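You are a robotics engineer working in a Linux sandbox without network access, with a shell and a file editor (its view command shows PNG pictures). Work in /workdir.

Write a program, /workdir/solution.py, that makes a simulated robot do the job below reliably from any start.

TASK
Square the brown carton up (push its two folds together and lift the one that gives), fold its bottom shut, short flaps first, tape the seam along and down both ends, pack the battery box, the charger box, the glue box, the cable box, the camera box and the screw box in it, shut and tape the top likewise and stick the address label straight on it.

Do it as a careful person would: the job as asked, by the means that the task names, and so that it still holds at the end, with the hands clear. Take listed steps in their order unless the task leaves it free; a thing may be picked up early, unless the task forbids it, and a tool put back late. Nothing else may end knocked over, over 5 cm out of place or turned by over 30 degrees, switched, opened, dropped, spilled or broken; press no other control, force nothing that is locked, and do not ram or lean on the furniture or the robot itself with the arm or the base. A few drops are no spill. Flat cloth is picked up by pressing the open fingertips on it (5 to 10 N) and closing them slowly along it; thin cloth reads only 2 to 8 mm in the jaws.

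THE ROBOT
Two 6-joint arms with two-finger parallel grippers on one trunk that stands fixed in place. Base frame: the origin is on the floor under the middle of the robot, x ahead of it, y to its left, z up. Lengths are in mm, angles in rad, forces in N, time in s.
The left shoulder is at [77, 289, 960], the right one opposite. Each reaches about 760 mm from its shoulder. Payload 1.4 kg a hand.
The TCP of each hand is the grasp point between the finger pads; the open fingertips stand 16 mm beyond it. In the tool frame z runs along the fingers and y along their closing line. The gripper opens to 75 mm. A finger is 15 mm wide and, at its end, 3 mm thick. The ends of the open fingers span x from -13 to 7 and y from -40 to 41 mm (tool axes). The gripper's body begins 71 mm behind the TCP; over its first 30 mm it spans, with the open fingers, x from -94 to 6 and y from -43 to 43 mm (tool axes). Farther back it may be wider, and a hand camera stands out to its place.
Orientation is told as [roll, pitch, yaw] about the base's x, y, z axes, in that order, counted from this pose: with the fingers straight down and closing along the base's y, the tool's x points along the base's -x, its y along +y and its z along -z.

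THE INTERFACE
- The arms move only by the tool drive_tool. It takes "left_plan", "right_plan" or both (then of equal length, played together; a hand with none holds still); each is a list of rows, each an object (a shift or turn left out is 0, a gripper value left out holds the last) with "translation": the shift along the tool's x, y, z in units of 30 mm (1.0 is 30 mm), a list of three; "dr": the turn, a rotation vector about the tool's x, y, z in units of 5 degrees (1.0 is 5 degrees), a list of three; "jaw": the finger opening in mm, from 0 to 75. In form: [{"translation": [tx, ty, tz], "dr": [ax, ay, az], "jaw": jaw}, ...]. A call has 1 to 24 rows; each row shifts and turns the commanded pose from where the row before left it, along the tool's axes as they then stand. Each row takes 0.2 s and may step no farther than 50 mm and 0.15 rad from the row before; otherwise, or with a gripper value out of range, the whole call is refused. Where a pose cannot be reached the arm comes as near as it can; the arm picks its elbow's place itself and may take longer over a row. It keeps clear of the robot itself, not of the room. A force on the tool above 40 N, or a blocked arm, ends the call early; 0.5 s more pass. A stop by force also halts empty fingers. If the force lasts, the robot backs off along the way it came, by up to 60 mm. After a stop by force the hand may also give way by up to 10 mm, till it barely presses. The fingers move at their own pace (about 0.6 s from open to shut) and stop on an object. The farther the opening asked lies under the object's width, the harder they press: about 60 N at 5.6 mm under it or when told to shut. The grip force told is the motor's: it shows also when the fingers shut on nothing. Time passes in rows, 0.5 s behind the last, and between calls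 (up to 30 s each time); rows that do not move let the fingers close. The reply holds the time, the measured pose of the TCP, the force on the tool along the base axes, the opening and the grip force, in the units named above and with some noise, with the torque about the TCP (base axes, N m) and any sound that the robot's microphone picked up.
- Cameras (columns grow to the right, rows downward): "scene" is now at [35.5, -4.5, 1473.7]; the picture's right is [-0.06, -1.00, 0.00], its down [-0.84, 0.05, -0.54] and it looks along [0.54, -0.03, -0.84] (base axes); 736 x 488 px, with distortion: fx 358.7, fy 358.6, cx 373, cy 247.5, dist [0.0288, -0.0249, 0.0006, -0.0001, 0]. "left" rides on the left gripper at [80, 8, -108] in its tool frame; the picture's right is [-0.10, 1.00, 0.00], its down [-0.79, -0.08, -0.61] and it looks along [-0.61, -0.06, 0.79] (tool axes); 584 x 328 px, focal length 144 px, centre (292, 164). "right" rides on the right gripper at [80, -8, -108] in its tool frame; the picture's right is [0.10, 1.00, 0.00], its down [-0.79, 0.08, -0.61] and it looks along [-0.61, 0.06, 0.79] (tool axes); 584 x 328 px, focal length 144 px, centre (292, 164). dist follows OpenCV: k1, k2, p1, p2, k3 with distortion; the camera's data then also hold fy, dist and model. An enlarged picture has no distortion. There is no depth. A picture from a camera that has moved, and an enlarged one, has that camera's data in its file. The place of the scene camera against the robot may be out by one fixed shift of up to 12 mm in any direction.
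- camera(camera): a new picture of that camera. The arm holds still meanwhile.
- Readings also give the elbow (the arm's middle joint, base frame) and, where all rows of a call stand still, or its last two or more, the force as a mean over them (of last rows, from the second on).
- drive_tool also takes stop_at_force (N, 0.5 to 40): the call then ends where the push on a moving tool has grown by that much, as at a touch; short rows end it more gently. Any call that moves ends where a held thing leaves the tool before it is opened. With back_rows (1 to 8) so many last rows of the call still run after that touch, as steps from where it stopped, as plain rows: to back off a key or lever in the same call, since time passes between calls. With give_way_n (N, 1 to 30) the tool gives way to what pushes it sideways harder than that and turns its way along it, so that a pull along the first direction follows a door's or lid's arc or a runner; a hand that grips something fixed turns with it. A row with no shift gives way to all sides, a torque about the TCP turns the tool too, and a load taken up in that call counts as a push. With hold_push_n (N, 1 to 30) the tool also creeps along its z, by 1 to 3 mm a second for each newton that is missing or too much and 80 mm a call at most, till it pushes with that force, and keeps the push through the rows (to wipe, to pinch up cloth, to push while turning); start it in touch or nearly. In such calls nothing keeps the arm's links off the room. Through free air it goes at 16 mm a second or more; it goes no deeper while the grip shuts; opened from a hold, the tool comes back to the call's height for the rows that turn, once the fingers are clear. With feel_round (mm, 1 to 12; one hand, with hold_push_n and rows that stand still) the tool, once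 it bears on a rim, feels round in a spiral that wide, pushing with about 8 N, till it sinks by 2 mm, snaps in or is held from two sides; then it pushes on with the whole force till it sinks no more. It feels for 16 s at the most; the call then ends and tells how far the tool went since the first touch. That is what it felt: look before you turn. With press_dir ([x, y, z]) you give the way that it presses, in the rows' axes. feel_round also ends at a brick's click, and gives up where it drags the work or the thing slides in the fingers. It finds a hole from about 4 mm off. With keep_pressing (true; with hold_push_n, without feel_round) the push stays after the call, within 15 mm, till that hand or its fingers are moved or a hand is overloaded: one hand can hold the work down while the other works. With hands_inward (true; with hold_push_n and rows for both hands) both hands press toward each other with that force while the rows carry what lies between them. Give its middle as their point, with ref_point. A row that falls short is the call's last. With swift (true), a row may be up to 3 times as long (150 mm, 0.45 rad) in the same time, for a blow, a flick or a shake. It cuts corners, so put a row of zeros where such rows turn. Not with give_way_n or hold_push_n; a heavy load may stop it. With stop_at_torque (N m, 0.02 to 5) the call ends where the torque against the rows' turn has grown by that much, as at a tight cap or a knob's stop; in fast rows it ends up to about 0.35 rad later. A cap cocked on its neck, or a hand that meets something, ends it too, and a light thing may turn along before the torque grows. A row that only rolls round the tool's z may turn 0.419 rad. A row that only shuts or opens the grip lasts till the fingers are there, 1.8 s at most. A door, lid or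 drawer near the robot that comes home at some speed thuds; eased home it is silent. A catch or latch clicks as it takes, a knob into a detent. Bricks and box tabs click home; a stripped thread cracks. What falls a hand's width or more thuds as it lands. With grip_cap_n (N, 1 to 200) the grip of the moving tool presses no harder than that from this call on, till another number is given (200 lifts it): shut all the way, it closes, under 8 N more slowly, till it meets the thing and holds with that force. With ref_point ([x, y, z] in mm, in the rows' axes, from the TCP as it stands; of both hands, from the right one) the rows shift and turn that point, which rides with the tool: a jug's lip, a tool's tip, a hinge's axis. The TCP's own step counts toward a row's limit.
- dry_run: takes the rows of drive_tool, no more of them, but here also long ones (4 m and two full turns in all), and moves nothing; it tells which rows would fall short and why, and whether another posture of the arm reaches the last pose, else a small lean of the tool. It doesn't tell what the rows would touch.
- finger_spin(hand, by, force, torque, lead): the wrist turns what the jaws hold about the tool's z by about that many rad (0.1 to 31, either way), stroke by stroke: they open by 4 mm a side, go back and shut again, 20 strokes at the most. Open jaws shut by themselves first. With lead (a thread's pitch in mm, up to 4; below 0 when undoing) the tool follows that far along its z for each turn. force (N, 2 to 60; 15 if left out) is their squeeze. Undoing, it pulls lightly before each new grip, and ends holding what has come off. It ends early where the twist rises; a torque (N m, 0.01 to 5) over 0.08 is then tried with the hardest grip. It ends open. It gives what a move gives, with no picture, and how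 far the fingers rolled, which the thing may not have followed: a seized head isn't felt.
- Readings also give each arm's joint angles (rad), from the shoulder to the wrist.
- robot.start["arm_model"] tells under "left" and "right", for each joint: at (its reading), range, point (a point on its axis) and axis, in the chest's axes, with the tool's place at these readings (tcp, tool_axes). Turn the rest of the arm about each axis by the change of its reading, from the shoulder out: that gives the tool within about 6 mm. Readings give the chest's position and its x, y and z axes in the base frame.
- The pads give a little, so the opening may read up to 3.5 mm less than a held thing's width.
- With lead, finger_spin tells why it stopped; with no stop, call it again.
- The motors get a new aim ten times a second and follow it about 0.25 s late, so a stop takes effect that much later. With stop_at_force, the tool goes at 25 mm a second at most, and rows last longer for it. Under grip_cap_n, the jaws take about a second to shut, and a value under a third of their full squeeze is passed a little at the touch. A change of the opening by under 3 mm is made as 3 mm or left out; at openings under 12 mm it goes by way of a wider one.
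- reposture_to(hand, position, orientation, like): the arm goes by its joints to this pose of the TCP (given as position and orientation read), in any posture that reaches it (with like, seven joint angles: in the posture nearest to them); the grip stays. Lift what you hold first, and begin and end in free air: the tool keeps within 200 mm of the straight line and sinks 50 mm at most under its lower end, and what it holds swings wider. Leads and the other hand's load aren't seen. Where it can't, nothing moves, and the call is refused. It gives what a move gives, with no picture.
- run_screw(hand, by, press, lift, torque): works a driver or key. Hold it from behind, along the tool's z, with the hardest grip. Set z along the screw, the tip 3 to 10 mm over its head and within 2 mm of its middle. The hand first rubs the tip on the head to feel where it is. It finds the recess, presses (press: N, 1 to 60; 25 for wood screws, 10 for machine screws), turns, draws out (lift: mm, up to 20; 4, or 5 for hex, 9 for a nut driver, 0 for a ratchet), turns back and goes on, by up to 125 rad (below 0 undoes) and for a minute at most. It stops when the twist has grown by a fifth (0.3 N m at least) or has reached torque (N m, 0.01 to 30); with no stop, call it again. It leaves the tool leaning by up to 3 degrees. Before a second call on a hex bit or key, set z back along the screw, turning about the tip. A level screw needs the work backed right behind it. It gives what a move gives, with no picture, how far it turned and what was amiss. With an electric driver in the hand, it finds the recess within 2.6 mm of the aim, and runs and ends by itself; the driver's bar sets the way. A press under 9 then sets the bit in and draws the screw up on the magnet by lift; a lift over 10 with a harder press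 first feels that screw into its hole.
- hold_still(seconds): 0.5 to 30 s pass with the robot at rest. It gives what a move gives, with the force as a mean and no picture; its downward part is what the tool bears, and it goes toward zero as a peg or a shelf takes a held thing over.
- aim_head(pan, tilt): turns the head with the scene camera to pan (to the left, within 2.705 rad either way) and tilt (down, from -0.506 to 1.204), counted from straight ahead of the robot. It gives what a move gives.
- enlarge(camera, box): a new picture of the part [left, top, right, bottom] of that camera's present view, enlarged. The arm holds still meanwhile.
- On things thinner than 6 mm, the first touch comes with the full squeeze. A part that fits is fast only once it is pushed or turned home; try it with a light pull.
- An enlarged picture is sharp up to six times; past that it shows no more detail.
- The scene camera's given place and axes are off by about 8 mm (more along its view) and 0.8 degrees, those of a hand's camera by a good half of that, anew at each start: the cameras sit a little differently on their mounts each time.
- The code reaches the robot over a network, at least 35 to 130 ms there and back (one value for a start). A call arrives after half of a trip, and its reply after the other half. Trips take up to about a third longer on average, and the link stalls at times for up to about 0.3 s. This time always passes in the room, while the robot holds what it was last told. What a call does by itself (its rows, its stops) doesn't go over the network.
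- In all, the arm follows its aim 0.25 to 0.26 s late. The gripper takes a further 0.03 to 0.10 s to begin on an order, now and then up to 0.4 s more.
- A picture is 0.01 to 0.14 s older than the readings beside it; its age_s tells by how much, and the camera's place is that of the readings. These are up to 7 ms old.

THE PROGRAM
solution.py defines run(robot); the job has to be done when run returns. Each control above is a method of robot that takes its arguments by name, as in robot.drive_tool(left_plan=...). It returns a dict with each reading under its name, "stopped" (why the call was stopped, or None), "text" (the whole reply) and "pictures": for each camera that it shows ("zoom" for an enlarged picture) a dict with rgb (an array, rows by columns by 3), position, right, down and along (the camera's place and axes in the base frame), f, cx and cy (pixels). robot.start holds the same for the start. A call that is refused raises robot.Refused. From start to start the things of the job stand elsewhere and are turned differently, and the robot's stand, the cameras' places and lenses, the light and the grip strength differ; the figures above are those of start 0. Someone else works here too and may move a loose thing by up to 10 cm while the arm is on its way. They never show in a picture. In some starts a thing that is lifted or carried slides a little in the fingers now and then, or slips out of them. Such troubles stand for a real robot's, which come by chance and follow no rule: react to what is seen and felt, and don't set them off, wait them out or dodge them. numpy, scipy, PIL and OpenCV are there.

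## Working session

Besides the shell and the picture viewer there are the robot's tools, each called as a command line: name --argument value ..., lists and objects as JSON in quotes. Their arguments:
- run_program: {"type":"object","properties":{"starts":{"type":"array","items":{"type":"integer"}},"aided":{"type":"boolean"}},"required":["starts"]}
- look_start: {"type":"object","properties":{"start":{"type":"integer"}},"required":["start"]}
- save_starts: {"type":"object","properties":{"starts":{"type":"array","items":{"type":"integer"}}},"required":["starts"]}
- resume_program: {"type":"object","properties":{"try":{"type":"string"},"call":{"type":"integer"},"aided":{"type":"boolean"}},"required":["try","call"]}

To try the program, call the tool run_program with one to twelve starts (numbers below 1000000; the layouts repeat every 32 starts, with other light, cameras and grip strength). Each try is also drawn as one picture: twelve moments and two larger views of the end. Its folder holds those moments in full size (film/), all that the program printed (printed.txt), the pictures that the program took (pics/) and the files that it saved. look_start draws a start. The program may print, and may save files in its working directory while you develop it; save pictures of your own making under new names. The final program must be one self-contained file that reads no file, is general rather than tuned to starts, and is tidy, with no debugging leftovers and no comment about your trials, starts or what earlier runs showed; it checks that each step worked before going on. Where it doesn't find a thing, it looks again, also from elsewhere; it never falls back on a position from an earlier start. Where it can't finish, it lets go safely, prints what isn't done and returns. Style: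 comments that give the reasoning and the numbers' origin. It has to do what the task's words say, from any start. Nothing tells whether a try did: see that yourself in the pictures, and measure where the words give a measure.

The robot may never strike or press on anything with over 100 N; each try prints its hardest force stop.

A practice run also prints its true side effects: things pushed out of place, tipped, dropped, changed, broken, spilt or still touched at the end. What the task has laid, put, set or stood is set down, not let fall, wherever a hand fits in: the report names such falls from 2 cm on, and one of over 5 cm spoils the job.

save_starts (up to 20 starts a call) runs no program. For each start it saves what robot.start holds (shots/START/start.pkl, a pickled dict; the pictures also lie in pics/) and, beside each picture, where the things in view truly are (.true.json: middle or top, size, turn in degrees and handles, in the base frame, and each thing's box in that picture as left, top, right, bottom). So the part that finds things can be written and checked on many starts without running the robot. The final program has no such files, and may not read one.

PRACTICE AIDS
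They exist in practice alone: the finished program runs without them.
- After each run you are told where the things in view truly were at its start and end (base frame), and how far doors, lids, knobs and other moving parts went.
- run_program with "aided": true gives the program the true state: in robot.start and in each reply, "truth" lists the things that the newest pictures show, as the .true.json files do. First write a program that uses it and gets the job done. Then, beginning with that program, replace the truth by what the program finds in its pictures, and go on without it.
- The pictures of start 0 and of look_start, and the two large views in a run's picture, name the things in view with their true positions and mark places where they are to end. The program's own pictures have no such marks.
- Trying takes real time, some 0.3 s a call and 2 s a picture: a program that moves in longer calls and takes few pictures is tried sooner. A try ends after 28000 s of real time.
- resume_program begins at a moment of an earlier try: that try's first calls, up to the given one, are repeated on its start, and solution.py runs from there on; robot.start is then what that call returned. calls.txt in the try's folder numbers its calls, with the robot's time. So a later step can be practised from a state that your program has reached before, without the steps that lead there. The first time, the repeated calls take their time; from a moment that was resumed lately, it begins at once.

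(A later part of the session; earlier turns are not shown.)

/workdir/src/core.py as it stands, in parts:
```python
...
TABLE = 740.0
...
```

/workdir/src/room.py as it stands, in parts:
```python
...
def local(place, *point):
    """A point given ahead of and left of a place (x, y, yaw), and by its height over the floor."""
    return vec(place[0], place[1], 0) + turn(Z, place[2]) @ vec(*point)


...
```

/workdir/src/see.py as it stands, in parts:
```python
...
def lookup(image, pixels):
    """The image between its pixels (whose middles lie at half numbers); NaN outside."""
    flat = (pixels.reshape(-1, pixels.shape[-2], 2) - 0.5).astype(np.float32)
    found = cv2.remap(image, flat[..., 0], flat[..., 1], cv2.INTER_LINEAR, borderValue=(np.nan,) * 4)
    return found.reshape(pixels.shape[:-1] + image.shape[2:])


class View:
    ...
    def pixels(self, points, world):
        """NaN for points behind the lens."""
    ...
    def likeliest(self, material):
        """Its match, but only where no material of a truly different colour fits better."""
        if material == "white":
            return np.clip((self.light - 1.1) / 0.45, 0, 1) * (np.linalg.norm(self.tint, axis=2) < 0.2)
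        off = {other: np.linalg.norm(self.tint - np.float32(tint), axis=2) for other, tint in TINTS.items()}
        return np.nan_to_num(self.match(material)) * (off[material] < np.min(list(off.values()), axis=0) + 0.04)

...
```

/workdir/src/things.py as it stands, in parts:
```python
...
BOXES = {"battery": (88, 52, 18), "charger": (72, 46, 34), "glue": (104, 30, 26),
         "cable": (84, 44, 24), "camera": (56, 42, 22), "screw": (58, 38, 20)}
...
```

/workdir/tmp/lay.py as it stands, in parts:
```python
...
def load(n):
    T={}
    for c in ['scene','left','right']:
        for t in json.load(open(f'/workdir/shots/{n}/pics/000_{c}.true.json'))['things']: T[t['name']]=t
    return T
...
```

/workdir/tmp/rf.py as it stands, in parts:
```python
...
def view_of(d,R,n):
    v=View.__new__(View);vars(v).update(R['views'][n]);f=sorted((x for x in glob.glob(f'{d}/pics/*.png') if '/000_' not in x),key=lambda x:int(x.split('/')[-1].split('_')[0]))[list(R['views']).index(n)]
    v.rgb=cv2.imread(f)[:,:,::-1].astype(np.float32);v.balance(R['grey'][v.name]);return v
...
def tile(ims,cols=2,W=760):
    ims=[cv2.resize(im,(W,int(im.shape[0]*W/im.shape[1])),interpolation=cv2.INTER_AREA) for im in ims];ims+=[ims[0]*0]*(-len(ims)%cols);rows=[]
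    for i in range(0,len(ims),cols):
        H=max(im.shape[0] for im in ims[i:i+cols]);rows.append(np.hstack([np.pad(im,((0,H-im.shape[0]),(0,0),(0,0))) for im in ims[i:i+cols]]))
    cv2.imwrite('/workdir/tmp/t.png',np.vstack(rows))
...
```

```bash
cd /workdir; grep -n '' runs/068_start19/log.txt | sed -n '/square the carton/,$p' | cut -c1-250 | head -50; grep -n '' runs/068_start0/log.txt | sed -n '/> square_once/,/turn its/p' | cut -c1-250 | head -50
```

```text
140:[126  196] ===== square the carton up
141:[127  199] m12 l:[150 543 984] lag[1 0 0] P[0 0 0] w0 
142:[128  202] m12 r:[ 153 -541  983] lag[-2 -2  1] P[0 0 0] w0 
143:[129  202] FIT carton 0.99 [129] [472.5 -25.4  15.2   2.    0.    0.    0.    0.    0.    0.    0.    0.    0. ] | true inside [438.0, -35.0, 828.0] -74.0 
144:[129  202] > slide_flat [470. -60.  -0.]
145:[130  208]  m24 l:[482  75 790] lag[ -7 -33  -8] P[0 0 0] w0 
146:[131  209]  m1 l:[473  42 780] lag[ 2 -1  2] P[0 0 0] w0 
147:[132  213]  m18 r:[ 515 -254  782] lag[-1 -2  0] P[0 0 0] w0 
148:[133  214]  m2 l:[474  42 758] lag[1 0 1] P[0 0 0] w0 r:[ 513 -254  759] lag[ 1 -2  0] P[0 0 0] w0 
149:[134  215]  m3 l:[470  44 748] lag[ 5 -3 -1] P[ 0  0 -4] w0 r:[ 508 -255  748] lag[ 6 -1 -1] P[ 0  0 -4] w0 
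150:[135  218]  m13 l:[485  17 748] lag[ -1 -10  -1] P[ 0  0 -4] w0 r:[ 455 -284  750] lag[-12  -9  -3] P[ 0  0 -4] w0 
151:[136  220]  m2 l:[486   9 749] lag[ -2 -10  -1] P[ 0  0 -4] w0 r:[ 445 -290  750] lag[-11 -10  -3] P[ 0  0 -4] w0 
152:[137  220]  m1 l:[486   8 748] lag[ -3 -11  -1] P[ 0  0 -4] w0 r:[ 445 -291  750] lag[-12 -11  -3] P[ 0  0 -4] w0 
153:[138  221]  m1 l:[487  11 749] lag[-2 -3 -2] P[ 0  0 -4] w0 r:[ 445 -288  749] lag[ 0 -3 -2] P[ 0  0 -4] w0 
154:[139  222]  m4 l:[486   9 781] lag[ 0 -1  1] P[0 0 0] w0 r:[ 444 -290  782] lag[1 0 0] P[0 0 0] w0 
155:[140  228] m24 l:[213 548 969] lag[-62  -5  15] P[0 0 0] w0 
156:[141  229] m3 l:[151 543 985] lag[ 0 -1 -1] P[0 0 0] w0 
157:[142  234] m18 r:[ 153 -541  983] lag[-1 -2  1] P[0 0 0] w0 
158:[143  234] FIT carton 0.98 [143] [471. -57.   2.   2.   0.   0.   0.   0.   0.   0.   0.   0.   0.] | true inside [434.0, -57.0, 828.0] -88.0 rb=-0 
159:[143  234] > square_once
160:[143  234]  > hold_ledge
161:[144  239]   m24 l:[395   6 784] lag[-73 -84 -14] P[0 0 0] w0 
162:[145  240]   m3 l:[319 -78 768] lag[3 0 2] P[0 0 0] w0 
163:[146  240]   FIT carton 0.69 [146] [476.3 -60.8   2.2   2.    0.    0.    0.    0.    0.    0.    0.    0.    0. ] | true inside [434.0, -57.0, 828.0] -88.0 lb=0 fb=0 lw=2 bb=0 rb=-0 rw=2 
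164:[147  242]   m3 l:[325 -80 749] lag[ 2 -2  1] P[0 0 0] w0 
165:[148  243]   m1 l:[329 -82 750] lag[-2  0  0] P[0 0 0] w0 
166:[149  243]   m1 l:[326 -86 751] lag[ 1  3 -1] P[0 0 0] w0 
167:[150  244]   m1 l:[327 -80 749] lag[ 0 -3  1] P[0 0 0] w0 
168:[151  245]   m1 l:[326 -80 748] lag[ 1 -3  2] P[0 0 0] w0 
169:[152  246]   m4 l:[328 -81 743] lag[-1 -1 -8] P[0 0 0] w0 
170:[153  248]   m4 l:[331 -80 745] lag[ 0 -2  3] P[0 0 0] w0 
171:[154  248]   m1 l:[331 -83 749] lag[0 0 0] P[0 0 0] w0 
172:[155  250]   m5 l:[345 -80 747] lag[ 3 -2  2] P[0 0 0] w0 
173:[156  251]   m1 l:[349 -81 747] lag[-1  0  1] P[0 0 0] w0 
174:[157  252]   m1 l:[346 -80 748] lag[ 2 -1  1] P[0 0 0] w0 
175:[158  252]   m1 l:[349 -80 748] lag[-1 -1  1] P[0 0 0] w0 
176:[159  254]   m5 l:[347 -80 743] lag[ 1 -2  2] P[  2   0 -10] w0 
177:[160  257]  m13 r:[ 455 -368  770] lag[-1 -1  1] P[0 0 0] w0 
178:[161  258]  m2 r:[ 452 -367  751] lag[ 1 -2  0] P[0 0 0] w0 
179:[162  259]  m1 r:[ 454 -369  749] lag[0 1 3] P[0 0 0] w0 
180:[163  260]  m1 r:[ 453 -367  750] lag[ 0 -1  2] P[0 0 0] w0 
181:[164  261]  m4 r:[ 454 -369  738] lag[0 1 0] P[ 0  0 -4] w0 
182:[165  263]  m7 r:[ 452 -349  743] lag[0 0 0] P[0 0 0] w0 stopped in row 7 (right hand): the force on the tool passed its limit at 40 N (the readings are from after the stop); the commanded pose is now the measured one
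183:[165  263]  EXC square_once Failed('a move was cut short (stopped in row 7 (right hand): the force on the tool passed its limit at 40 N (the readings are from after the stop); the commanded pose is now the measured one)')
184:[165  263] > back_off
185:[166  265]  m3 l:[ 367 -107  788] lag[-16  25 -40] P[0 0 0] w0 r:[ 452 -350  743] lag[-1  1  0] P[0 0 0] w0 
186:[167  266]  m6 l:[ 338 -101  861] lag[ -8  24 -48] P[0 0 0] w0 
187:[168  268]  m6 r:[ 448 -373  800] lag[0 1 4] P[0 0 0] w0 
188:[169  274] m24 l:[222 534 915] lag[-70   9  69] P[0 0 0] w0 
189:[170  275] m3 l:[150 537 934] lag[ 2  6 50] P[0 0 0] w0 
189:[160  270] > square_once
190:[160  270]  > hold_ledge
191:[161  276]   m24 l:[511 122 832] lag[-188 -287  -62] P[0 0 0] w0 
192:[162  279]   m10 l:[ 324 -171  776] lag[-1  5 -6] P[0 0 0] w0 
193:[163  279]   FIT carton 0.89 [163] [ 477.8 -153.6    0.4    2.     0.     0.     0.     0.     0.     0.     0.     0.     0. ] | true inside [431.0, -146.0, 828.0] -90.0 lb=0 fb=0 bb=0 lw=2 rw=2 rb=-0 
194:[164  280]   m3 l:[ 326 -170  749] lag[2 0 1] P[0 0 0] w0 
195:[165  281]   m1 l:[ 328 -173  752] lag[ 0  2 -2] P[0 0 0] w0 
196:[166  282]   m1 l:[ 328 -173  751] lag[ 0  3 -1] P[0 0 0] w0 
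197:[167  282]   m1 l:[ 327 -167  748] lag[ 1 -4  2] P[0 0 0] w0 
198:[168  283]   m1 l:[ 329 -169  748] lag[-1 -1  2] P[0 0 0] w0 
199:[169  284]   m4 l:[ 329 -169  743] lag[-1 -1 -8] P[0 0 0] w0 
200:[170  286]   m4 l:[ 332 -168  745] lag[ 0 -3  4] P[0 0 0] w0 
201:[171  287]   m1 l:[ 332 -170  749] lag[0 0 1] P[0 0 0] w0 
202:[172  288]   m5 l:[ 346 -170  747] lag[3 0 2] P[0 0 0] w0 
203:[173  289]   m1 l:[ 348 -170  748] lag[1 0 1] P[0 0 0] w0 
204:[174  290]   m1 l:[ 351 -170  749] lag[-2  0  0] P[0 0 0] w0 
205:[175  291]   m1 l:[ 347 -172  749] lag[2 2 0] P[0 0 0] w0 
206:[176  292]   m5 l:[ 346 -170  744] lag[ 3 -1  2] P[  2   0 -10] w0 
207:[177  295]  m12 r:[ 444 -457  773] lag[ 1 -4 -2] P[0 0 0] w0 
208:[178  296]  m2 r:[ 446 -458  750] lag[-1 -2  1] P[0 0 0] w0 
209:[179  297]  m1 r:[ 442 -458  745] lag[ 3 -2  6] P[0 0 0] w0 
210:[180  298]  m1 r:[ 444 -460  751] lag[ 1 -1  1] P[0 0 0] w0 
211:[181  299]  m4 r:[ 449 -465  739] lag[-3  5 -1] P[ 0  0 -4] w0 
212:[182  301]  m7 r:[ 450 -441  741] lag[-6  2 -1] P[ 0  5 -4] w0 
213:[183  303]  m5 r:[ 451 -438  769] lag[-5  4 -8] P[0 2 3] w0 
214:[184  307]  m16 r:[ 457 -403  837] lag[-9 13 -4] P[0 1 1] w0 
215:[185  307]  FIT carton 1.00 [185] [ 481.2 -145.7    0.3   36.6    0.     0.     0.     0.     0.     0.     0.     0.     0. ] | true inside [438.0, -142.0, 829.0] -89.0 lb=-0 fb=0 bb=0 lw=37 rw=37 rb=-0 
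216:[186  312]  m24 r:[ 457 -284  892] lag[ 2  3 -1] P[0 1 0] w0 
217:[187  318]  m24 r:[ 461 -167  846] lag[ -3  16 -18] P[ 0  0 -1] w0 
218:[188  319]  m3 r:[ 462 -165  845] lag[ -4  14 -18] P[ 0  0 -1] w0 
219:[190  333]  m24 r:[ 459 -265  891] lag[-11 -79 -19] P[0 0 0] w0 
220:[191  337]  m16 r:[ 449 -342  875] lag[-1 -1 -3] P[0 0 0] w0 
221:[192  338]  m2 r:[ 451 -397  894] lag[-4  4 -2] P[0 0 0] w0 
222:[193  339]  m3 l:[ 349 -168  747] lag[ 0 -3 -1] P[0 0 0] w0 
223:[194  340]  m5 l:[ 329 -177  786] lag[ 0  6 -5] P[0 0 0] w0 
224:[195  347] m24 l:[ 378  398 1051] lag[-227  144  -67] P[0 0 0] w0 
225:[196  351] m17 l:[152 539 981] lag[0 3 3] P[0 0 0] w0 
226:[197  354] m12 r:[ 152 -542  984] lag[-1 -1  0] P[0 0 0] w0 
227:[198  354] FIT carton 0.94 [198] [ 480.7 -143.2    0.7   92.3    0.7    0.     0.5    2.8    0.3    0.2    1.2    0.     0. ] | true inside [439.0, -141.0, 829.0] -89.0 rb=-0 
228:[198  354] ===== turn its bottom up
```

```bash
cd /workdir; cat src/see.py src/find.py; cat tmp/ed.py; cat tmp/kin.py
```

```text
# ---------------------------------------------------------------- seeing

# Share of red and of blue in each material, after dividing by the table's grey; that takes out the
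# camera's colour cast and the light. The white things are told by their brightness instead.
TINTS = {"card": (0.29, -0.29), "battery": (-0.19, -0.08), "glue": (0.03, 0.23), "cable": (-0.33, 0.39),
         "camera": (0.68, -0.37), "screw": (0.43, -0.58), "red": (0.72, -0.39), "tape": (0.5, -0.46)}

# How large the unknown errors may be (mm, degrees). The scene camera: shift and turn. An arm: the zeros
# of its joints and a shift. A hand's camera: shift and turn on its mount.
ERRORS = {"scene": vec(12, 12, 12, 0.8, 0.8, 0.8),
          **{hand: vec(0.4, 0.4, 0.7, 2.5, 1.3, 2, 10, 4, 3) for hand in HANDS},
          **{hand + " camera": vec(3, 3, 7, 0.3, 0.3, 0.3) for hand in HANDS}}


def moved(pose, error):
    """A pose shifted and turned along its own axes."""
    return pose[0] + pose[1] @ error[:3], pose[1] @ from_rotvec(np.radians(error[3:]))


def gun_in_hand(slip):
    """The gun's pose in the tool frame, after it has slipped so much from the taping grip."""
    return compose(moved((np.zeros(3), np.eye(3)), slip), inverse(TAPE_GRIP))


def lookup(image, pixels):
    """The image between its pixels (whose middles lie at half numbers); NaN outside."""
    flat = (pixels.reshape(-1, pixels.shape[-2], 2) - 0.5).astype(np.float32)
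    found = cv2.remap(image, flat[..., 0], flat[..., 1], cv2.INTER_LINEAR, borderValue=(np.nan,) * 4)
    return found.reshape(pixels.shape[:-1] + image.shape[2:])


class View:
    """One picture, and where things fall in it. world holds the states of things and the errors."""

    def __init__(self, picture, camera, reading):
        self.name, self.rgb = camera, picture["rgb"].astype(np.float32)
        self.pose = np.array(picture["position"]), np.column_stack([picture[k] for k in ("right", "down", "along")])
        self.focal, self.centre = vec(picture["f"], picture.get("fy", picture["f"])), vec(picture["cx"], picture["cy"])
        self.dist = picture.get("dist", np.zeros(5))
        self.q = {hand: read_joints(reading, hand) for hand in HANDS}
        if camera in HANDS:
            p, R = read_pose(reading, camera)
            self.mount = R.T @ (self.pose[0] - p), R.T @ self.pose[1]

    def camera(self, world):
        if self.name not in HANDS:
            return moved(self.pose, world["scene"])
        return moved(compose(self.tool(self.name, world), self.mount), world[self.name + " camera"])

    def tool(self, hand, world):
        p, R = pose_for(hand, self.q[hand] + np.radians(world[hand][:6]))
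        return p + world[hand][6:], R

    def shape(self, name, world):
        if name == "fingers":
            return finger_shape(self.tool(self.name, world))
        if name == "slip":
            return gun_shape(compose(self.tool("right", world), gun_in_hand(world["slip"])))
        return shape_of(name, *world[name])

    def pixels(self, points, world):
        """NaN for points behind the lens."""
        p, axes = self.camera(world)
        seen = (points - p) @ axes
        flat = seen[..., :2] / np.where(seen[..., 2:] > 15, seen[..., 2:], np.nan)
        k1, k2, p1, p2, k3 = self.dist
        r2 = np.minimum((flat ** 2).sum(-1, keepdims=True), 2.0)
        skew = 2 * (flat @ vec(p2, p1))[..., None] * flat + r2 * vec(p2, p1)
        return (flat * (1 + r2 * (k1 + r2 * (k2 + r2 * k3))) + skew) * self.focal + self.centre

    def table_grey(self, world):
        """The commonest colour among the nearly neutral ones where the table must be."""
        spots = np.array([[(x, y, TABLE) for x in range(360, 700, 8)] for y in range(-560, 320, 8)])
        colours = lookup(self.rgb, np.nan_to_num(self.pixels(spots, world), nan=-9)).reshape(-1, 3)
        colours = colours[np.ptp(colours, axis=1) < 0.25 * colours.mean(1)]
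        grey = np.median(colours, axis=0)
        return np.median(colours[np.abs(colours / grey - 1).max(1) < 0.3], axis=0)

    def balance(self, grey):
        relative = cv2.GaussianBlur(self.rgb, (0, 0), 0.6) / grey.astype(np.float32)
        self.light = relative.mean(2)
        self.tint = (relative[..., ::2] - self.light[..., None]) / (self.light[..., None] + 0.02)
        self.matches = {}

    def hide(self, balls, world):
        """Leave out what these balls cover."""
        p, axes = self.camera(world)
        radii = (balls[:, 3] + 8) * self.focal[0] / ((balls[:, :3] - p) @ axes[:, 2])
        cover = np.zeros(self.light.shape, np.uint8)
        for middle, radius in zip(self.pixels(balls[:, :3], world), radii):
            if np.all(np.abs(middle) < 5000):
                cv2.circle(cover, tuple(map(int, middle)), int(radius), 1, -1)
        self.light[cover > 0] = self.tint[cover > 0] = np.nan

    def match(self, material):
        """1 where the picture has that material's colour, 0 on the table; NaN on the black gripper."""
        if material not in self.matches:
            if material == "red":
                # Red and blue together are short of green: that tells the gun's hub from its orange roll.
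                like = np.clip((self.tint.sum(2) - 0.07) / 0.2, 0, 1) * (self.tint[..., 0] > 0.2)
            elif material in TINTS:
                tint = np.float32(TINTS[material])
                like = np.clip(1 - np.linalg.norm(self.tint - tint, axis=2) / np.linalg.norm(tint), 0, 0.8) / 0.8
                like[self.light < 0.27] = np.nan
            elif material == "black":
                like = np.clip((0.85 - self.light) / 0.5, 0, 1)
            else:
                # White is about 1.6 times as bright as what lies round it, in a shadow too.
                like = np.log(np.clip(self.light, 0.5, 2)) / math.log(1.6)
            self.matches[material] = like.astype(np.float32)
        return self.matches[material]

    def likeliest(self, material):
        """Its match, but only where no material of a truly different colour fits better."""
        if material == "white":
            return np.clip((self.light - 1.1) / 0.45, 0, 1) * (np.linalg.norm(self.tint, axis=2) < 0.2)
        off = {other: np.linalg.norm(self.tint - np.float32(tint), axis=2) for other, tint in TINTS.items()}
        return np.nan_to_num(self.match(material)) * (off[material] < np.min(list(off.values()), axis=0) + 0.04)

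    def outline(self, shape, world):
        """Points on the silhouette of a shape made of convex parts: their weights on the shape's corners,
        their pixels, the outward normals and the part that each belongs to."""
        corners = self.pixels(np.vstack([points for _, points in shape]), world)
        cover, rows, first = np.zeros(self.rgb.shape[:2], np.uint8), [], 0
        materials = [material for material, _ in shape]
        for part, (material, points) in enumerate(shape):
            own = corners[first:first + len(points)]
            if np.all(np.abs(own) < 5000):
                hull = first + cv2.convexHull(own.astype(np.float32), returnPoints=False)[:, 0]
                cv2.fillConvexPoly(cover, np.round((corners[hull] - 0.5) * 16).astype(np.int32), 1 + materials.index(material), shift=4)
                for a, b in zip(hull, np.roll(hull, -1)):
                    step = corners[b] - corners[a]
                    count = min(int(np.linalg.norm(step) / 3), 24)
                    rows += [(a, b, (k + 0.5) / count, *unit(vec(step[1], -step[0])), part) for k in range(count)]
            first += len(points)
        rows = np.array(rows).reshape(-1, 6)
        mix = np.eye(first)[rows[:, 0].astype(int)] * (1 - rows[:, 2:3]) + np.eye(first)[rows[:, 1].astype(int)] * rows[:, 2:3]
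        at, normal = self.pixels(mix @ np.vstack([points for _, points in shape]), world), rows[:, 3:5]
        part = rows[:, 5].astype(int)
        outside = lookup(cover.astype(np.float32), (at + 2.5 * normal)[None])[0] if len(rows) else np.zeros(0)
        free = np.abs(outside - [1 + materials.index(materials[k]) for k in part]) > 0.9
        return mix[free], at[free], normal[free], part[free]

    def contrast(self, shape, part, at, normal):
        """How much more like its part's material the picture is just inside each point than just outside."""
        found = np.full(at.shape[:-1], np.nan, np.float32)
        for material in {material for material, _ in shape}:
            own = np.array([shape[k][0] == material for k in part], bool)
            if own.any():
                image, here, across = self.match(material), at[:, own], normal[own]
                found[:, own] = sum(lookup(image, here - d * across) - lookup(image, here + d * across) for d in (0.7, 1.8)) / 2
        return found

    def edges(self, shape, world, play):
        """Where the silhouette truly is: shifted as a whole by up to play mm, then point by point across.
        Gives the corner weights, normals and pixels of the points found, and how many could be expected."""
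        mix, at, normal, part = self.outline(shape, world)
        if len(at) < 8:
            return mix[:0], normal[:0], at[:0], len(at)
        p, axes = self.camera(world)
        reach_px = min(play * self.focal[0] / max((shape[0][1].mean(0) - p) @ axes[:, 2], 60), 90)
        if reach_px > 4:
            steps = np.linspace(-reach_px, reach_px, 2 * int(reach_px / 2) + 1)
            shifts, few = np.array(list(itertools.product(steps, steps))), slice(None, None, 1 + len(at) // 120)
            score = np.nan_to_num(self.contrast(shape, part[few], at[few] + shifts[:, None], normal[few])).mean(1)
            at = at + shifts[np.argmax(score * (1 - 0.15 * np.linalg.norm(shifts, axis=1) / reach_px))]
        across = np.arange(-1, 1.01, 1 / 12) * np.clip(reach_px / 2, 3, 12)
        strength = self.contrast(shape, part, at + across[:, None, None] * normal, normal)
        lit, strength = np.isfinite(strength[len(across) // 2]), np.nan_to_num(strength)
        best = strength.argmax(0)
        peak = np.maximum(strength - 0.6 * strength.max(0), 0) * (np.abs(across[:, None] - across[best]) < 2.5)
        good = (strength.max(0) > 0.3) & (best > 0) & (best < len(across) - 1)
        offset = (across @ peak)[good] / peak.sum(0)[good]
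        return mix[good], normal[good], at[good] + offset[:, None] * normal[good], max(np.sum(lit | good), len(at) / 3)


def fit(world, views, names, free, plays):
    """Adjust the free entries of world, each within about the given spreads, till the named shapes' silhouettes
    lie on the pictures' edges; once for each of the narrowing plays. Gives the share of the outline in view that
    was found."""
    spread = np.concatenate([np.pad(free[key], (0, len(world[key]) - len(free[key]))) for key in free])
    expected = np.concatenate([world[key] * (key not in ERRORS) for key in free])
    state = np.concatenate([world[key] for key in free])
    cuts, loose = np.cumsum([len(world[key]) for key in free])[:-1], np.flatnonzero(spread)

    def shapes(view, world):
        return [view.shape(name, world) for name in names if name != "fingers" or view.name in HANDS]

    def misses(state):
        trial = {**world, **dict(zip(free, np.split(state, cuts)))}
        corners = [np.vstack([points for _, points in sum(shapes(view, trial), [])]) for view in views]
        return np.concatenate([((view.pixels(mix @ own, trial) - at) * normal).sum(1)
                               for view, own, (mix, normal, at) in zip(views, corners, targets)])

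    for play in plays:
        found = [[view.edges(shape, world, play) for shape in shapes(view, world)] for view in views]
        targets = [(block_diag(*[f[0] for f in row]), *(np.vstack([f[k] for f in row]) for k in (1, 2))) for row in found]
        if sum(len(at) for _, _, at in targets) < 8:
            return 0.0
        for _ in range(3):
            miss = np.nan_to_num(misses(state), nan=99.0)
            slopes = np.nan_to_num([(misses(state + np.eye(len(state))[k] * 0.01) - miss) * 100 * spread[k] for k in loose]).T
            # Neighbouring points err together, so each counts as if it were 3 px unsure; outliers fade out.
            weight = 1 / (1 + (miss / max(0.7, 2 * np.median(np.abs(miss)))) ** 2) / 3 ** 2
            slopes = np.where(miss[:, None] == 99.0, 0, slopes)
            pull = slopes.T @ (weight * miss) + (state - expected)[loose] / spread[loose]
            state[loose] -= spread[loose] * np.linalg.solve(slopes.T @ (weight[:, None] * slopes) + np.eye(len(loose)), pull)
        world.update(zip(free, np.split(state.copy(), cuts)))
    return float(np.sum(np.abs(miss) < 2) / sum(f[3] for row in found for f in row))


# ---------------------------------------------------------------- finding things that may be anywhere

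CELL = 3.0
# The table is 700 deep; its last part lies in the wall's shadow and holds nothing.
TABLE_USED = 620.0
GRID = np.stack(np.meshgrid(np.arange(120, 1100, CELL), np.arange(-1000, 650, CELL), 0.0, indexing="ij"), -1)[:, :, 0]


def from_above(view, world, image, height):
    """The image as it would look from straight above, if all in it lay at this height."""
    return np.nan_to_num(lookup(image.astype(np.float32), view.pixels(GRID + height * Z, world)))


def paint(canvas, corners, grow=0):
    """Fill the convex hull of corners (column, row), grown by so many cells."""
    hull = cv2.convexHull(np.round(corners).astype(np.int32))
    cv2.fillConvexPoly(canvas, hull, 1)
    if grow:
        cv2.polylines(canvas, [hull], True, 1, 2 * grow)


def patches(mask, least):
    """The cells of each patch of at least so many square mm, the largest first."""
    count, number, stats, _ = cv2.connectedComponentsWithStats(mask.astype(np.uint8))
    areas = stats[:, cv2.CC_STAT_AREA] * CELL ** 2
    return [GRID[number == k][:, :2] for k in sorted(range(1, count), key=lambda k: -areas[k]) if areas[k] > least]


def find_table(view, world):
    """Near right and far left corner. The table stands square to the robot and is bluer than floor and wall."""
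    warmth = cv2.GaussianBlur(view.tint[..., 0] - view.tint[..., 1], (0, 0), 1)
    mask = from_above(view, world, (warmth < 0.045) & (view.light > 0.6), TABLE) > 0.5
    found = patches(cv2.morphologyEx(mask.astype(np.uint8), cv2.MORPH_OPEN, np.ones((11, 11))), 250 ** 2)
    if not found:
        raise Failed("the table is not in sight")
    x, y = np.vstack(found).T
    near = np.percentile([x[y == line].min() for line in np.unique(y)], 30)
    spans = np.array([(y[x == line].min(), y[x == line].max()) for line in np.unique(x)])
    return np.array([(near, np.percentile(spans[:, 0], 30)), (near + TABLE_USED, np.percentile(spans[:, 1], 60))])


def find_board(view, world):
    """Middle (x, y) and yaw of the instruction board's foot: the longest side of the white patch that faces the robot."""
    on_it = np.all((GRID[..., :2] > world["table"][0]) & (GRID[..., :2] < world["table"][1]), axis=2)
    white = on_it & (from_above(view, world, view.likeliest("white"), TABLE) > 0.4)
    found = patches(cv2.morphologyEx(white.astype(np.uint8), cv2.MORPH_CLOSE, np.ones((4, 4))), 130 ** 2)
    if not found:
        raise Failed("the instruction board is not in sight")
    hull = cv2.approxPolyDP(cv2.convexHull(found[0].astype(np.float32)), 8, True)[:, 0].astype(float)
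    a, b = max(zip(hull, np.roll(hull, -1, 0)), key=lambda side: side[0][1] - side[1][1])
    return vec(*(a + b) / 2, heading(a - b) - 90)


def search(view, world, name, known):
    """Slide and turn a thing's shape over the table to where its colours fill it and end at its outline; what
    the known things cover is left out. Gives that place and a score of at most 1."""
    def shape(yaw):
        return shape_of(name, 0, 0, yaw, *world[name][3:])

    covered = np.zeros(view.light.shape, np.uint8)
    for _, points in sum((view.shape(other, world) for other in known), []):
        corners = view.pixels(points, world)
        if np.all(np.abs(corners) < 5000):
            paint(covered, corners, 1)
    parts = shape(0)
    maps = {material: from_above(view, world, view.likeliest(material) * (1 - covered), points[:, 2].mean()) for material, points in parts}
    half = int(max(np.linalg.norm(points[:, :2], axis=1).max() for _, points in parts) / CELL) + 6
    allowed = np.all((GRID[..., :2] > world["table"][0]) & (GRID[..., :2] < world["table"][1]), axis=2)
    best = (None, -1.0)
    for yaw in range(-90, 270 if name == "gun" else 90, 5 if name == "carton" else 10):
        score = 0
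        for material, image in maps.items():
            inner, outer = np.zeros((2, 2 * half + 1, 2 * half + 1), np.float32)
            for points in (points for kind, points in shape(yaw) if kind == material):
                paint(inner, points[:, 1::-1] / CELL + half)
                paint(outer, points[:, 1::-1] / CELL + half, 5)
            rim = outer - inner
            score = score + cv2.filter2D(image, -1, inner / inner.sum() - 0.8 * rim / rim.sum()) * allowed / len(maps)
        if score.max() > best[1]:
            best = vec(*GRID[np.unravel_index(score.argmax(), score.shape)][:2], yaw), float(score.max())
    return best
def sub(f,a,b,n=1):
    s=open(f'/workdir/src/{f}.py').read();assert s.count(a)==n,(f,a,s.count(a));open(f'/workdir/src/{f}.py','w').write(s.replace(a,b))
def between(f,a,b,new):
    s=open(f'/workdir/src/{f}.py').read();i=s.index(a);j=s.index(b,i+1);open(f'/workdir/src/{f}.py','w').write(s[:i]+new+s[j:])
"""kinematic mock of the whole job: kin.py [-v] N.."""
exec(open('/workdir/tmp/v2.py').read())
import copy,traceback
from scipy.spatial.transform import Rotation as Rot
VERB='-v' in sys.argv
class Mock:
    class Refused(Exception): pass
    def __init__(s,n):
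        s.start=pickle.load(open(f'/workdir/shots/{n%32}/start.pkl','rb'))
        s.r=dict(s.start);s.n=0;s.rows=0;s.pics=0;s.worst={}
        s.P={h:read_pose(s.start,h) for h in HANDS}
    def note(s,key,val):
        k=(s.step,key)
        if val<s.worst.get(k,(1e9,))[0]: s.worst[k]=(val,s.where())
    def where(s):
        return '>'.join(f.name for f in traceback.extract_stack() if f.name in vars(Job) and f.name not in('attempt','__init__'))
    def drive_tool(s,left_plan=None,right_plan=None,**k):
        s.n+=1;r=dict(s.r);job=s.job;s.rows+=len(left_plan or right_plan)
        for h,pl in (('left',left_plan),('right',right_plan)):
            if not pl: continue
            assert len(pl)<=24
            p,R=s.P[h]
            for i,row in enumerate(pl):
                t=np.array(row.get('translation',[0,0,0]))*30;d=np.radians(np.array(row.get('dr',[0,0,0]))*5)
                assert np.linalg.norm(t)<=50 and np.linalg.norm(d)<=.15,(t,d)
                p=p+R@t;R=R@from_rotvec(d)
                if 'jaw' in row:
                    r[h+'_width']=row['jaw']
                    fr=[f for f in sys._current_frames().values()][0]
                    while fr and fr.f_code.co_name!='take': fr=fr.f_back
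                    if row['jaw']==0 and fr and hand_for(fr.f_locals['name'])==h: r[h+'_width']=fr.f_locals['width']-2
                s.note(h+' reach',reach(h,p,R)*100)
                s.note(h+' stand',gap(arm_balls(h,(p,R),0),STAND))
            s.P[h]=(p,R)
            a=job.arms.arm[h];q=joints_for(h,p,R)
            q=a.q
            pp,RR=pose_for(h,q)
            r[h+'_joint angles']=list(np.insert(q,2,0))
            r[h+'_position']=list(pp);r[h+'_orientation']=list(Rot.from_matrix(RR@DOWN.T).as_euler('xyz'))
        r["sound"]="rip";s.r=r;return r
    def hold_still(s,seconds): s.rows+=seconds*5;return s.r
def mock_job(n,W):
    rob=Mock(n);rob.step='';job=Job(rob);rob.job=job;sc=job.scene
    def pic(*a,**k): rob.pics+=1
    def survey():
        sc.rest();job.world.update(copy.deepcopy({k:v for k,v in W.items() if k not in ERRORS}));sc.on_table={'carton','gun','label',*BOXES};sc.feeder=job.world['label'][:3]
        for hand in HANDS:
            mirror=vec(SIDE[hand],1,SIDE[hand],SIDE[hand])
            for (x,y,z),lean in SURVEY: sc.go(hand,tip_at(vec(x,y if hand=='left' else -y-80,z),leaning(*mirror*lean)))
            sc.rest(hand)
    sc.survey=survey;sc.look=sc.look_closer=sc.aim=sc.see_carton=pic;sc.sees_tape=lambda top:True;sc.locate=lambda *a,**k:True
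    play=job.arms.play
    def checked(paths,**k):
        A=job.arms;wh=rob.where()
        for i in range(len(next(iter(paths.values())))):
            B={h:arm_balls(h,paths[h][i] if h in paths else A.goal(h),A.width(h),A.arm[h].carried) for h in HANDS}
            rob.note('arms',gap_between(*(np.delete(B[h],range(len(B[h])-12-len(A.arm[h].carried),len(B[h])-12),0) for h in HANDS))-25)
            for h in paths:
                if 'take_label' not in wh: rob.note(h+' fixtures',gap(B[h],sc.fixtures()))
                for name in sc.on_table-{'carton','label'}:
                    if not wh.endswith('take') and not wh.endswith('put'): rob.note(h+' '+name,gap(B[h],[sc.block_of(name)]))
                if 'carton' in sc.on_table and sys._getframe(1).f_code.co_name=='go' and not sys._getframe(1).f_locals['but']: rob.note(h+' carton',gap(B[h],[sc.block_of('carton')]))
        play(paths,**k)
    job.arms.play=checked
    for nm in ("put","slide_flat","carry","draw_in"):
        def wrapf(f,nm):
            def g(*a):
                if VERB: print('    ',nm,*([job.held[a[0]][0],job.world[job.held[a[0]][0]],'->',a[1]] if nm=='put' else a if nm=="slide_flat" else (a[0],job.world[a[0]]) if nm=="draw_in" else ()))
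                rob.counts[nm]=rob.counts.get(nm,0)+1
                return f(*a)
            return g
        setattr(job,nm,wrapf(getattr(job,nm),nm))
    rob.counts={}
    return rob,job
def picture(job,tag):
    im=np.full((230,400,3),255,np.uint8);px=lambda p:(int((600-p[1])/3.5),int((900-p[0])/3.5))
    (near,right),(far,left)=job.world['table'];cv2.rectangle(im,px((near,right)),px((far,left)),(180,180,180))
    if job.plan is not None:
        for b in job.plan.keep_out: cv2.circle(im,px(b),max(1,int(b[3]/3.5)),(220,240,255),-1)
    for m,K,h in job.scene.blocks():
        cv2.polylines(im,[cv2.convexHull(np.array([px(m+K@((2*c-1)*h)) for c in CORNERS]))],True,(200,0,0))
    cv2.putText(im,tag,(5,20),0,.6,(0,0,255),2);return im
def go(n):
    W=pickle.load(open('/workdir/tmp/worlds.pkl','rb'))[n];rob,job=mock_job(n,W);t0=time.time();out=[];ims=[];times=[]
    for name,step in job.steps()+[("gun back",job.return_gun),("free",job.free_hands)]:
        rob.step=name;t1=time.time()
        if VERB: print(name)
        try: step()
        except Failed as e: out.append(f'  FAILED {name}: {e} in '+'>'.join(f.name for f in traceback.extract_tb(e.__traceback__)));break
        finally:
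            if name in('look round','make room'): ims.append(picture(job,str(n)))
            if time.time()-t1>12: times.append(f'{name} {time.time()-t1:.0f}s')
    p=job.plan
    head=f'{n}: near {p.near:.0f} tip {p.tipping} tape {p.taping} pack {p.packing} sq {p.squaring} {rob.counts} calls {rob.n} pics {rob.pics} T {rob.rows*.2+rob.n*.6:.0f} cpu {time.time()-t0:.0f} {times}'
    low={}
    for (st,key),(v,wh) in rob.worst.items():
        if v<(1 if 'reach' in key else -2) and v<low.get((key,wh),(99,))[0]: low[key,wh]=(v,st)
    out+=[f'  {key} {v:.0f} {wh} ({st})' for (key,wh),(v,st) in low.items()]
    return '\n'.join([head]+out),np.hstack(ims) if len(ims)==2 else np.hstack(ims*2)
if __name__=='__main__':
    import multiprocessing as mp
    N=[int(a) for a in sys.argv[1:] if a.isdigit()] or list(pickle.load(open('/workdir/tmp/worlds.pkl','rb')));ims=[]
    for text,im in (mp.Pool(2).imap(go,N) if len(N)>1 else map(go,N)): print(text,flush=True);ims.append(im)
    ims+=[ims[0]*0]*(len(ims)%2);cv2.imwrite('/workdir/tmp/t.png',np.vstack([np.hstack(ims[i:i+2]) for i in range(0,len(ims),2)]))
```

```bash
cd /workdir; cat tmp/rf.py; python3 - <<'E'
import pickle
rec=pickle.load(open('/workdir/runs/068_start0/rec.pkl','rb'))
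print([(n,name) for n,name,_ in rec['states']]);print([(n,v['name']) for n,v in rec['views'].items() if n>470])
E
```

```text
"""rf.py RUN:CALL ... : redo the recorded fits at those calls with the present code, and draw them"""
exec(open('/workdir/tmp/v2.py').read())
import glob
def rec(run):
    d=glob.glob(f'/workdir/runs/{run}*')[0];return d,pickle.load(open(d+'/rec.pkl','rb'))
def view_of(d,R,n):
    v=View.__new__(View);vars(v).update(R['views'][n]);f=sorted((x for x in glob.glob(f'{d}/pics/*.png') if '/000_' not in x),key=lambda x:int(x.split('/')[-1].split('_')[0]))[list(R['views']).index(n)]
    v.rgb=cv2.imread(f)[:,:,::-1].astype(np.float32);v.balance(R['grey'][v.name]);return v
def drawfit(v,names,w,s=1):
    im=cv2.resize(v.rgb[:,:,::-1].astype(np.uint8),None,fx=s,fy=s,interpolation=cv2.INTER_CUBIC)
    for n in names:
        if n=='fingers' and v.name=='scene': continue
        sh=v.shape(n,w)
        for p in v.outline(sh,w)[1]:
            if np.isfinite(p).all() and abs(p).max()<5000: cv2.circle(im,(int(p[0]*s),int(p[1]*s)),1,(255,0,255),-1)
        for p in v.edges(sh,w,4)[2]: cv2.circle(im,(int(p[0]*s),int(p[1]*s)),1,(0,255,0),-1)
    return im
def tile(ims,cols=2,W=760):
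    ims=[cv2.resize(im,(W,int(im.shape[0]*W/im.shape[1])),interpolation=cv2.INTER_AREA) for im in ims];ims+=[ims[0]*0]*(-len(ims)%cols);rows=[]
    for i in range(0,len(ims),cols):
        H=max(im.shape[0] for im in ims[i:i+cols]);rows.append(np.hstack([np.pad(im,((0,H-im.shape[0]),(0,0),(0,0))) for im in ims[i:i+cols]]))
    cv2.imwrite('/workdir/tmp/t.png',np.vstack(rows))
if __name__=='__main__':
    ims=[]
    for a in sys.argv[1:]:
        run,n=a.split(':');d,R=rec(run)
        _,w,vs,names,free,plays,share,after=[f for f in R['fits'] if f[0]==int(n)][0]
        V=[view_of(d,R,k) for k in vs];sh=fit(w,V,names,free,plays);print(a,names,'%.2f was %.2f'%(sh,share),[w[k] for k in free])
        ims+=[drawfit(v,names,w,2) for v in V]
    tile(ims,2 if len(ims)<5 else 3,760 if len(ims)<5 else 560)
[(0, 'look round'), (40, 'make room'), (143, 'square the carton up'), (198, 'turn its bottom up'), (241, 'fold the short bottom flaps'), (262, 'fold the long bottom flaps'), (284, 'tape the bottom'), (373, 'stand it upright'), (474, 'pack the battery box'), (534, 'pack the charger box'), (556, 'pack the glue box'), (578, 'pack the cable box'), (599, 'pack the camera box'), (622, 'pack the screw box'), (642, 'fold the short top flaps'), (665, 'fold the long top flaps'), (688, 'put the tape gun back'), (694, 'clear the hands')]
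[(474, 'scene'), (475, 'scene'), (478, 'left'), (479, 'right'), (495, 'scene'), (497, 'left'), (510, 'scene'), (512, 'scene'), (513, 'scene'), (515, 'left'), (526, 'scene'), (534, 'left'), (537, 'scene'), (539, 'left'), (548, 'scene'), (556, 'left'), (559, 'scene'), (561, 'left'), (571, 'scene'), (578, 'left'), (581, 'scene'), (583, 'left'), (592, 'scene'), (599, 'left'), (602, 'scene'), (604, 'left'), (615, 'scene'), (622, 'left'), (625, 'scene'), (627, 'left'), (635, 'scene'), (642, 'left'), (645, 'scene'), (648, 'scene'), (665, 'scene'), (666, 'scene'), (670, 'scene'), (685, 'scene')]
```

```bash
cd /workdir; cat > tmp/ic.py <<'E'
__name__='x'
exec(open('/workdir/tmp/rf.py').read())
d,R=rec(sys.argv[1]);ims=[]
import pickle
for n in map(int,sys.argv[2:]):
    w=[f for f in R['fits'] if f[0]<n][-1][-1];v=view_of(d,R,n)
    place=w['carton']
    spots=np.array([[local(place,a,b,TABLE+30) for a in range(-84,85,3)] for b in range(-117,118,3)])
    px=v.pixels(spots,w)
    print(n,{b:int(np.sum(np.nan_to_num(lookup(v.likeliest('white' if b=='charger' else b).astype(np.float32),px))>0.4)*9) for b in BOXES},'light',np.nanmedian(lookup(v.light,px)))
    ims.append(np.nan_to_num(lookup(v.rgb,px))[::-1,:,::-1].astype(np.uint8))
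tile(ims,6,250)
E
python3 tmp/ic.py 068_start0 534 556 578 599 622 642
```

```text
534 {'battery': 3897, 'charger': 27, 'glue': 0, 'cable': 0, 'camera': 0, 'screw': 0} light 0.47952223
556 {'battery': 4032, 'charger': 1530, 'glue': 0, 'cable': 0, 'camera': 0, 'screw': 0} light 0.5302149
578 {'battery': 4014, 'charger': 1458, 'glue': 1827, 'cable': 0, 'camera': 0, 'screw': 0} light 0.50564206
599 {'battery': 396, 'charger': 1683, 'glue': 1872, 'cable': 3726, 'camera': 0, 'screw': 0} light 0.49670175
622 {'battery': 9, 'charger': 108, 'glue': 1872, 'cable': 3699, 'camera': 2322, 'screw': 0} light 0.4550426
642 {'battery': 0, 'charger': 27, 'glue': 1800, 'cable': 945, 'camera': 2169, 'screw': 2745} light 0.48250696
```

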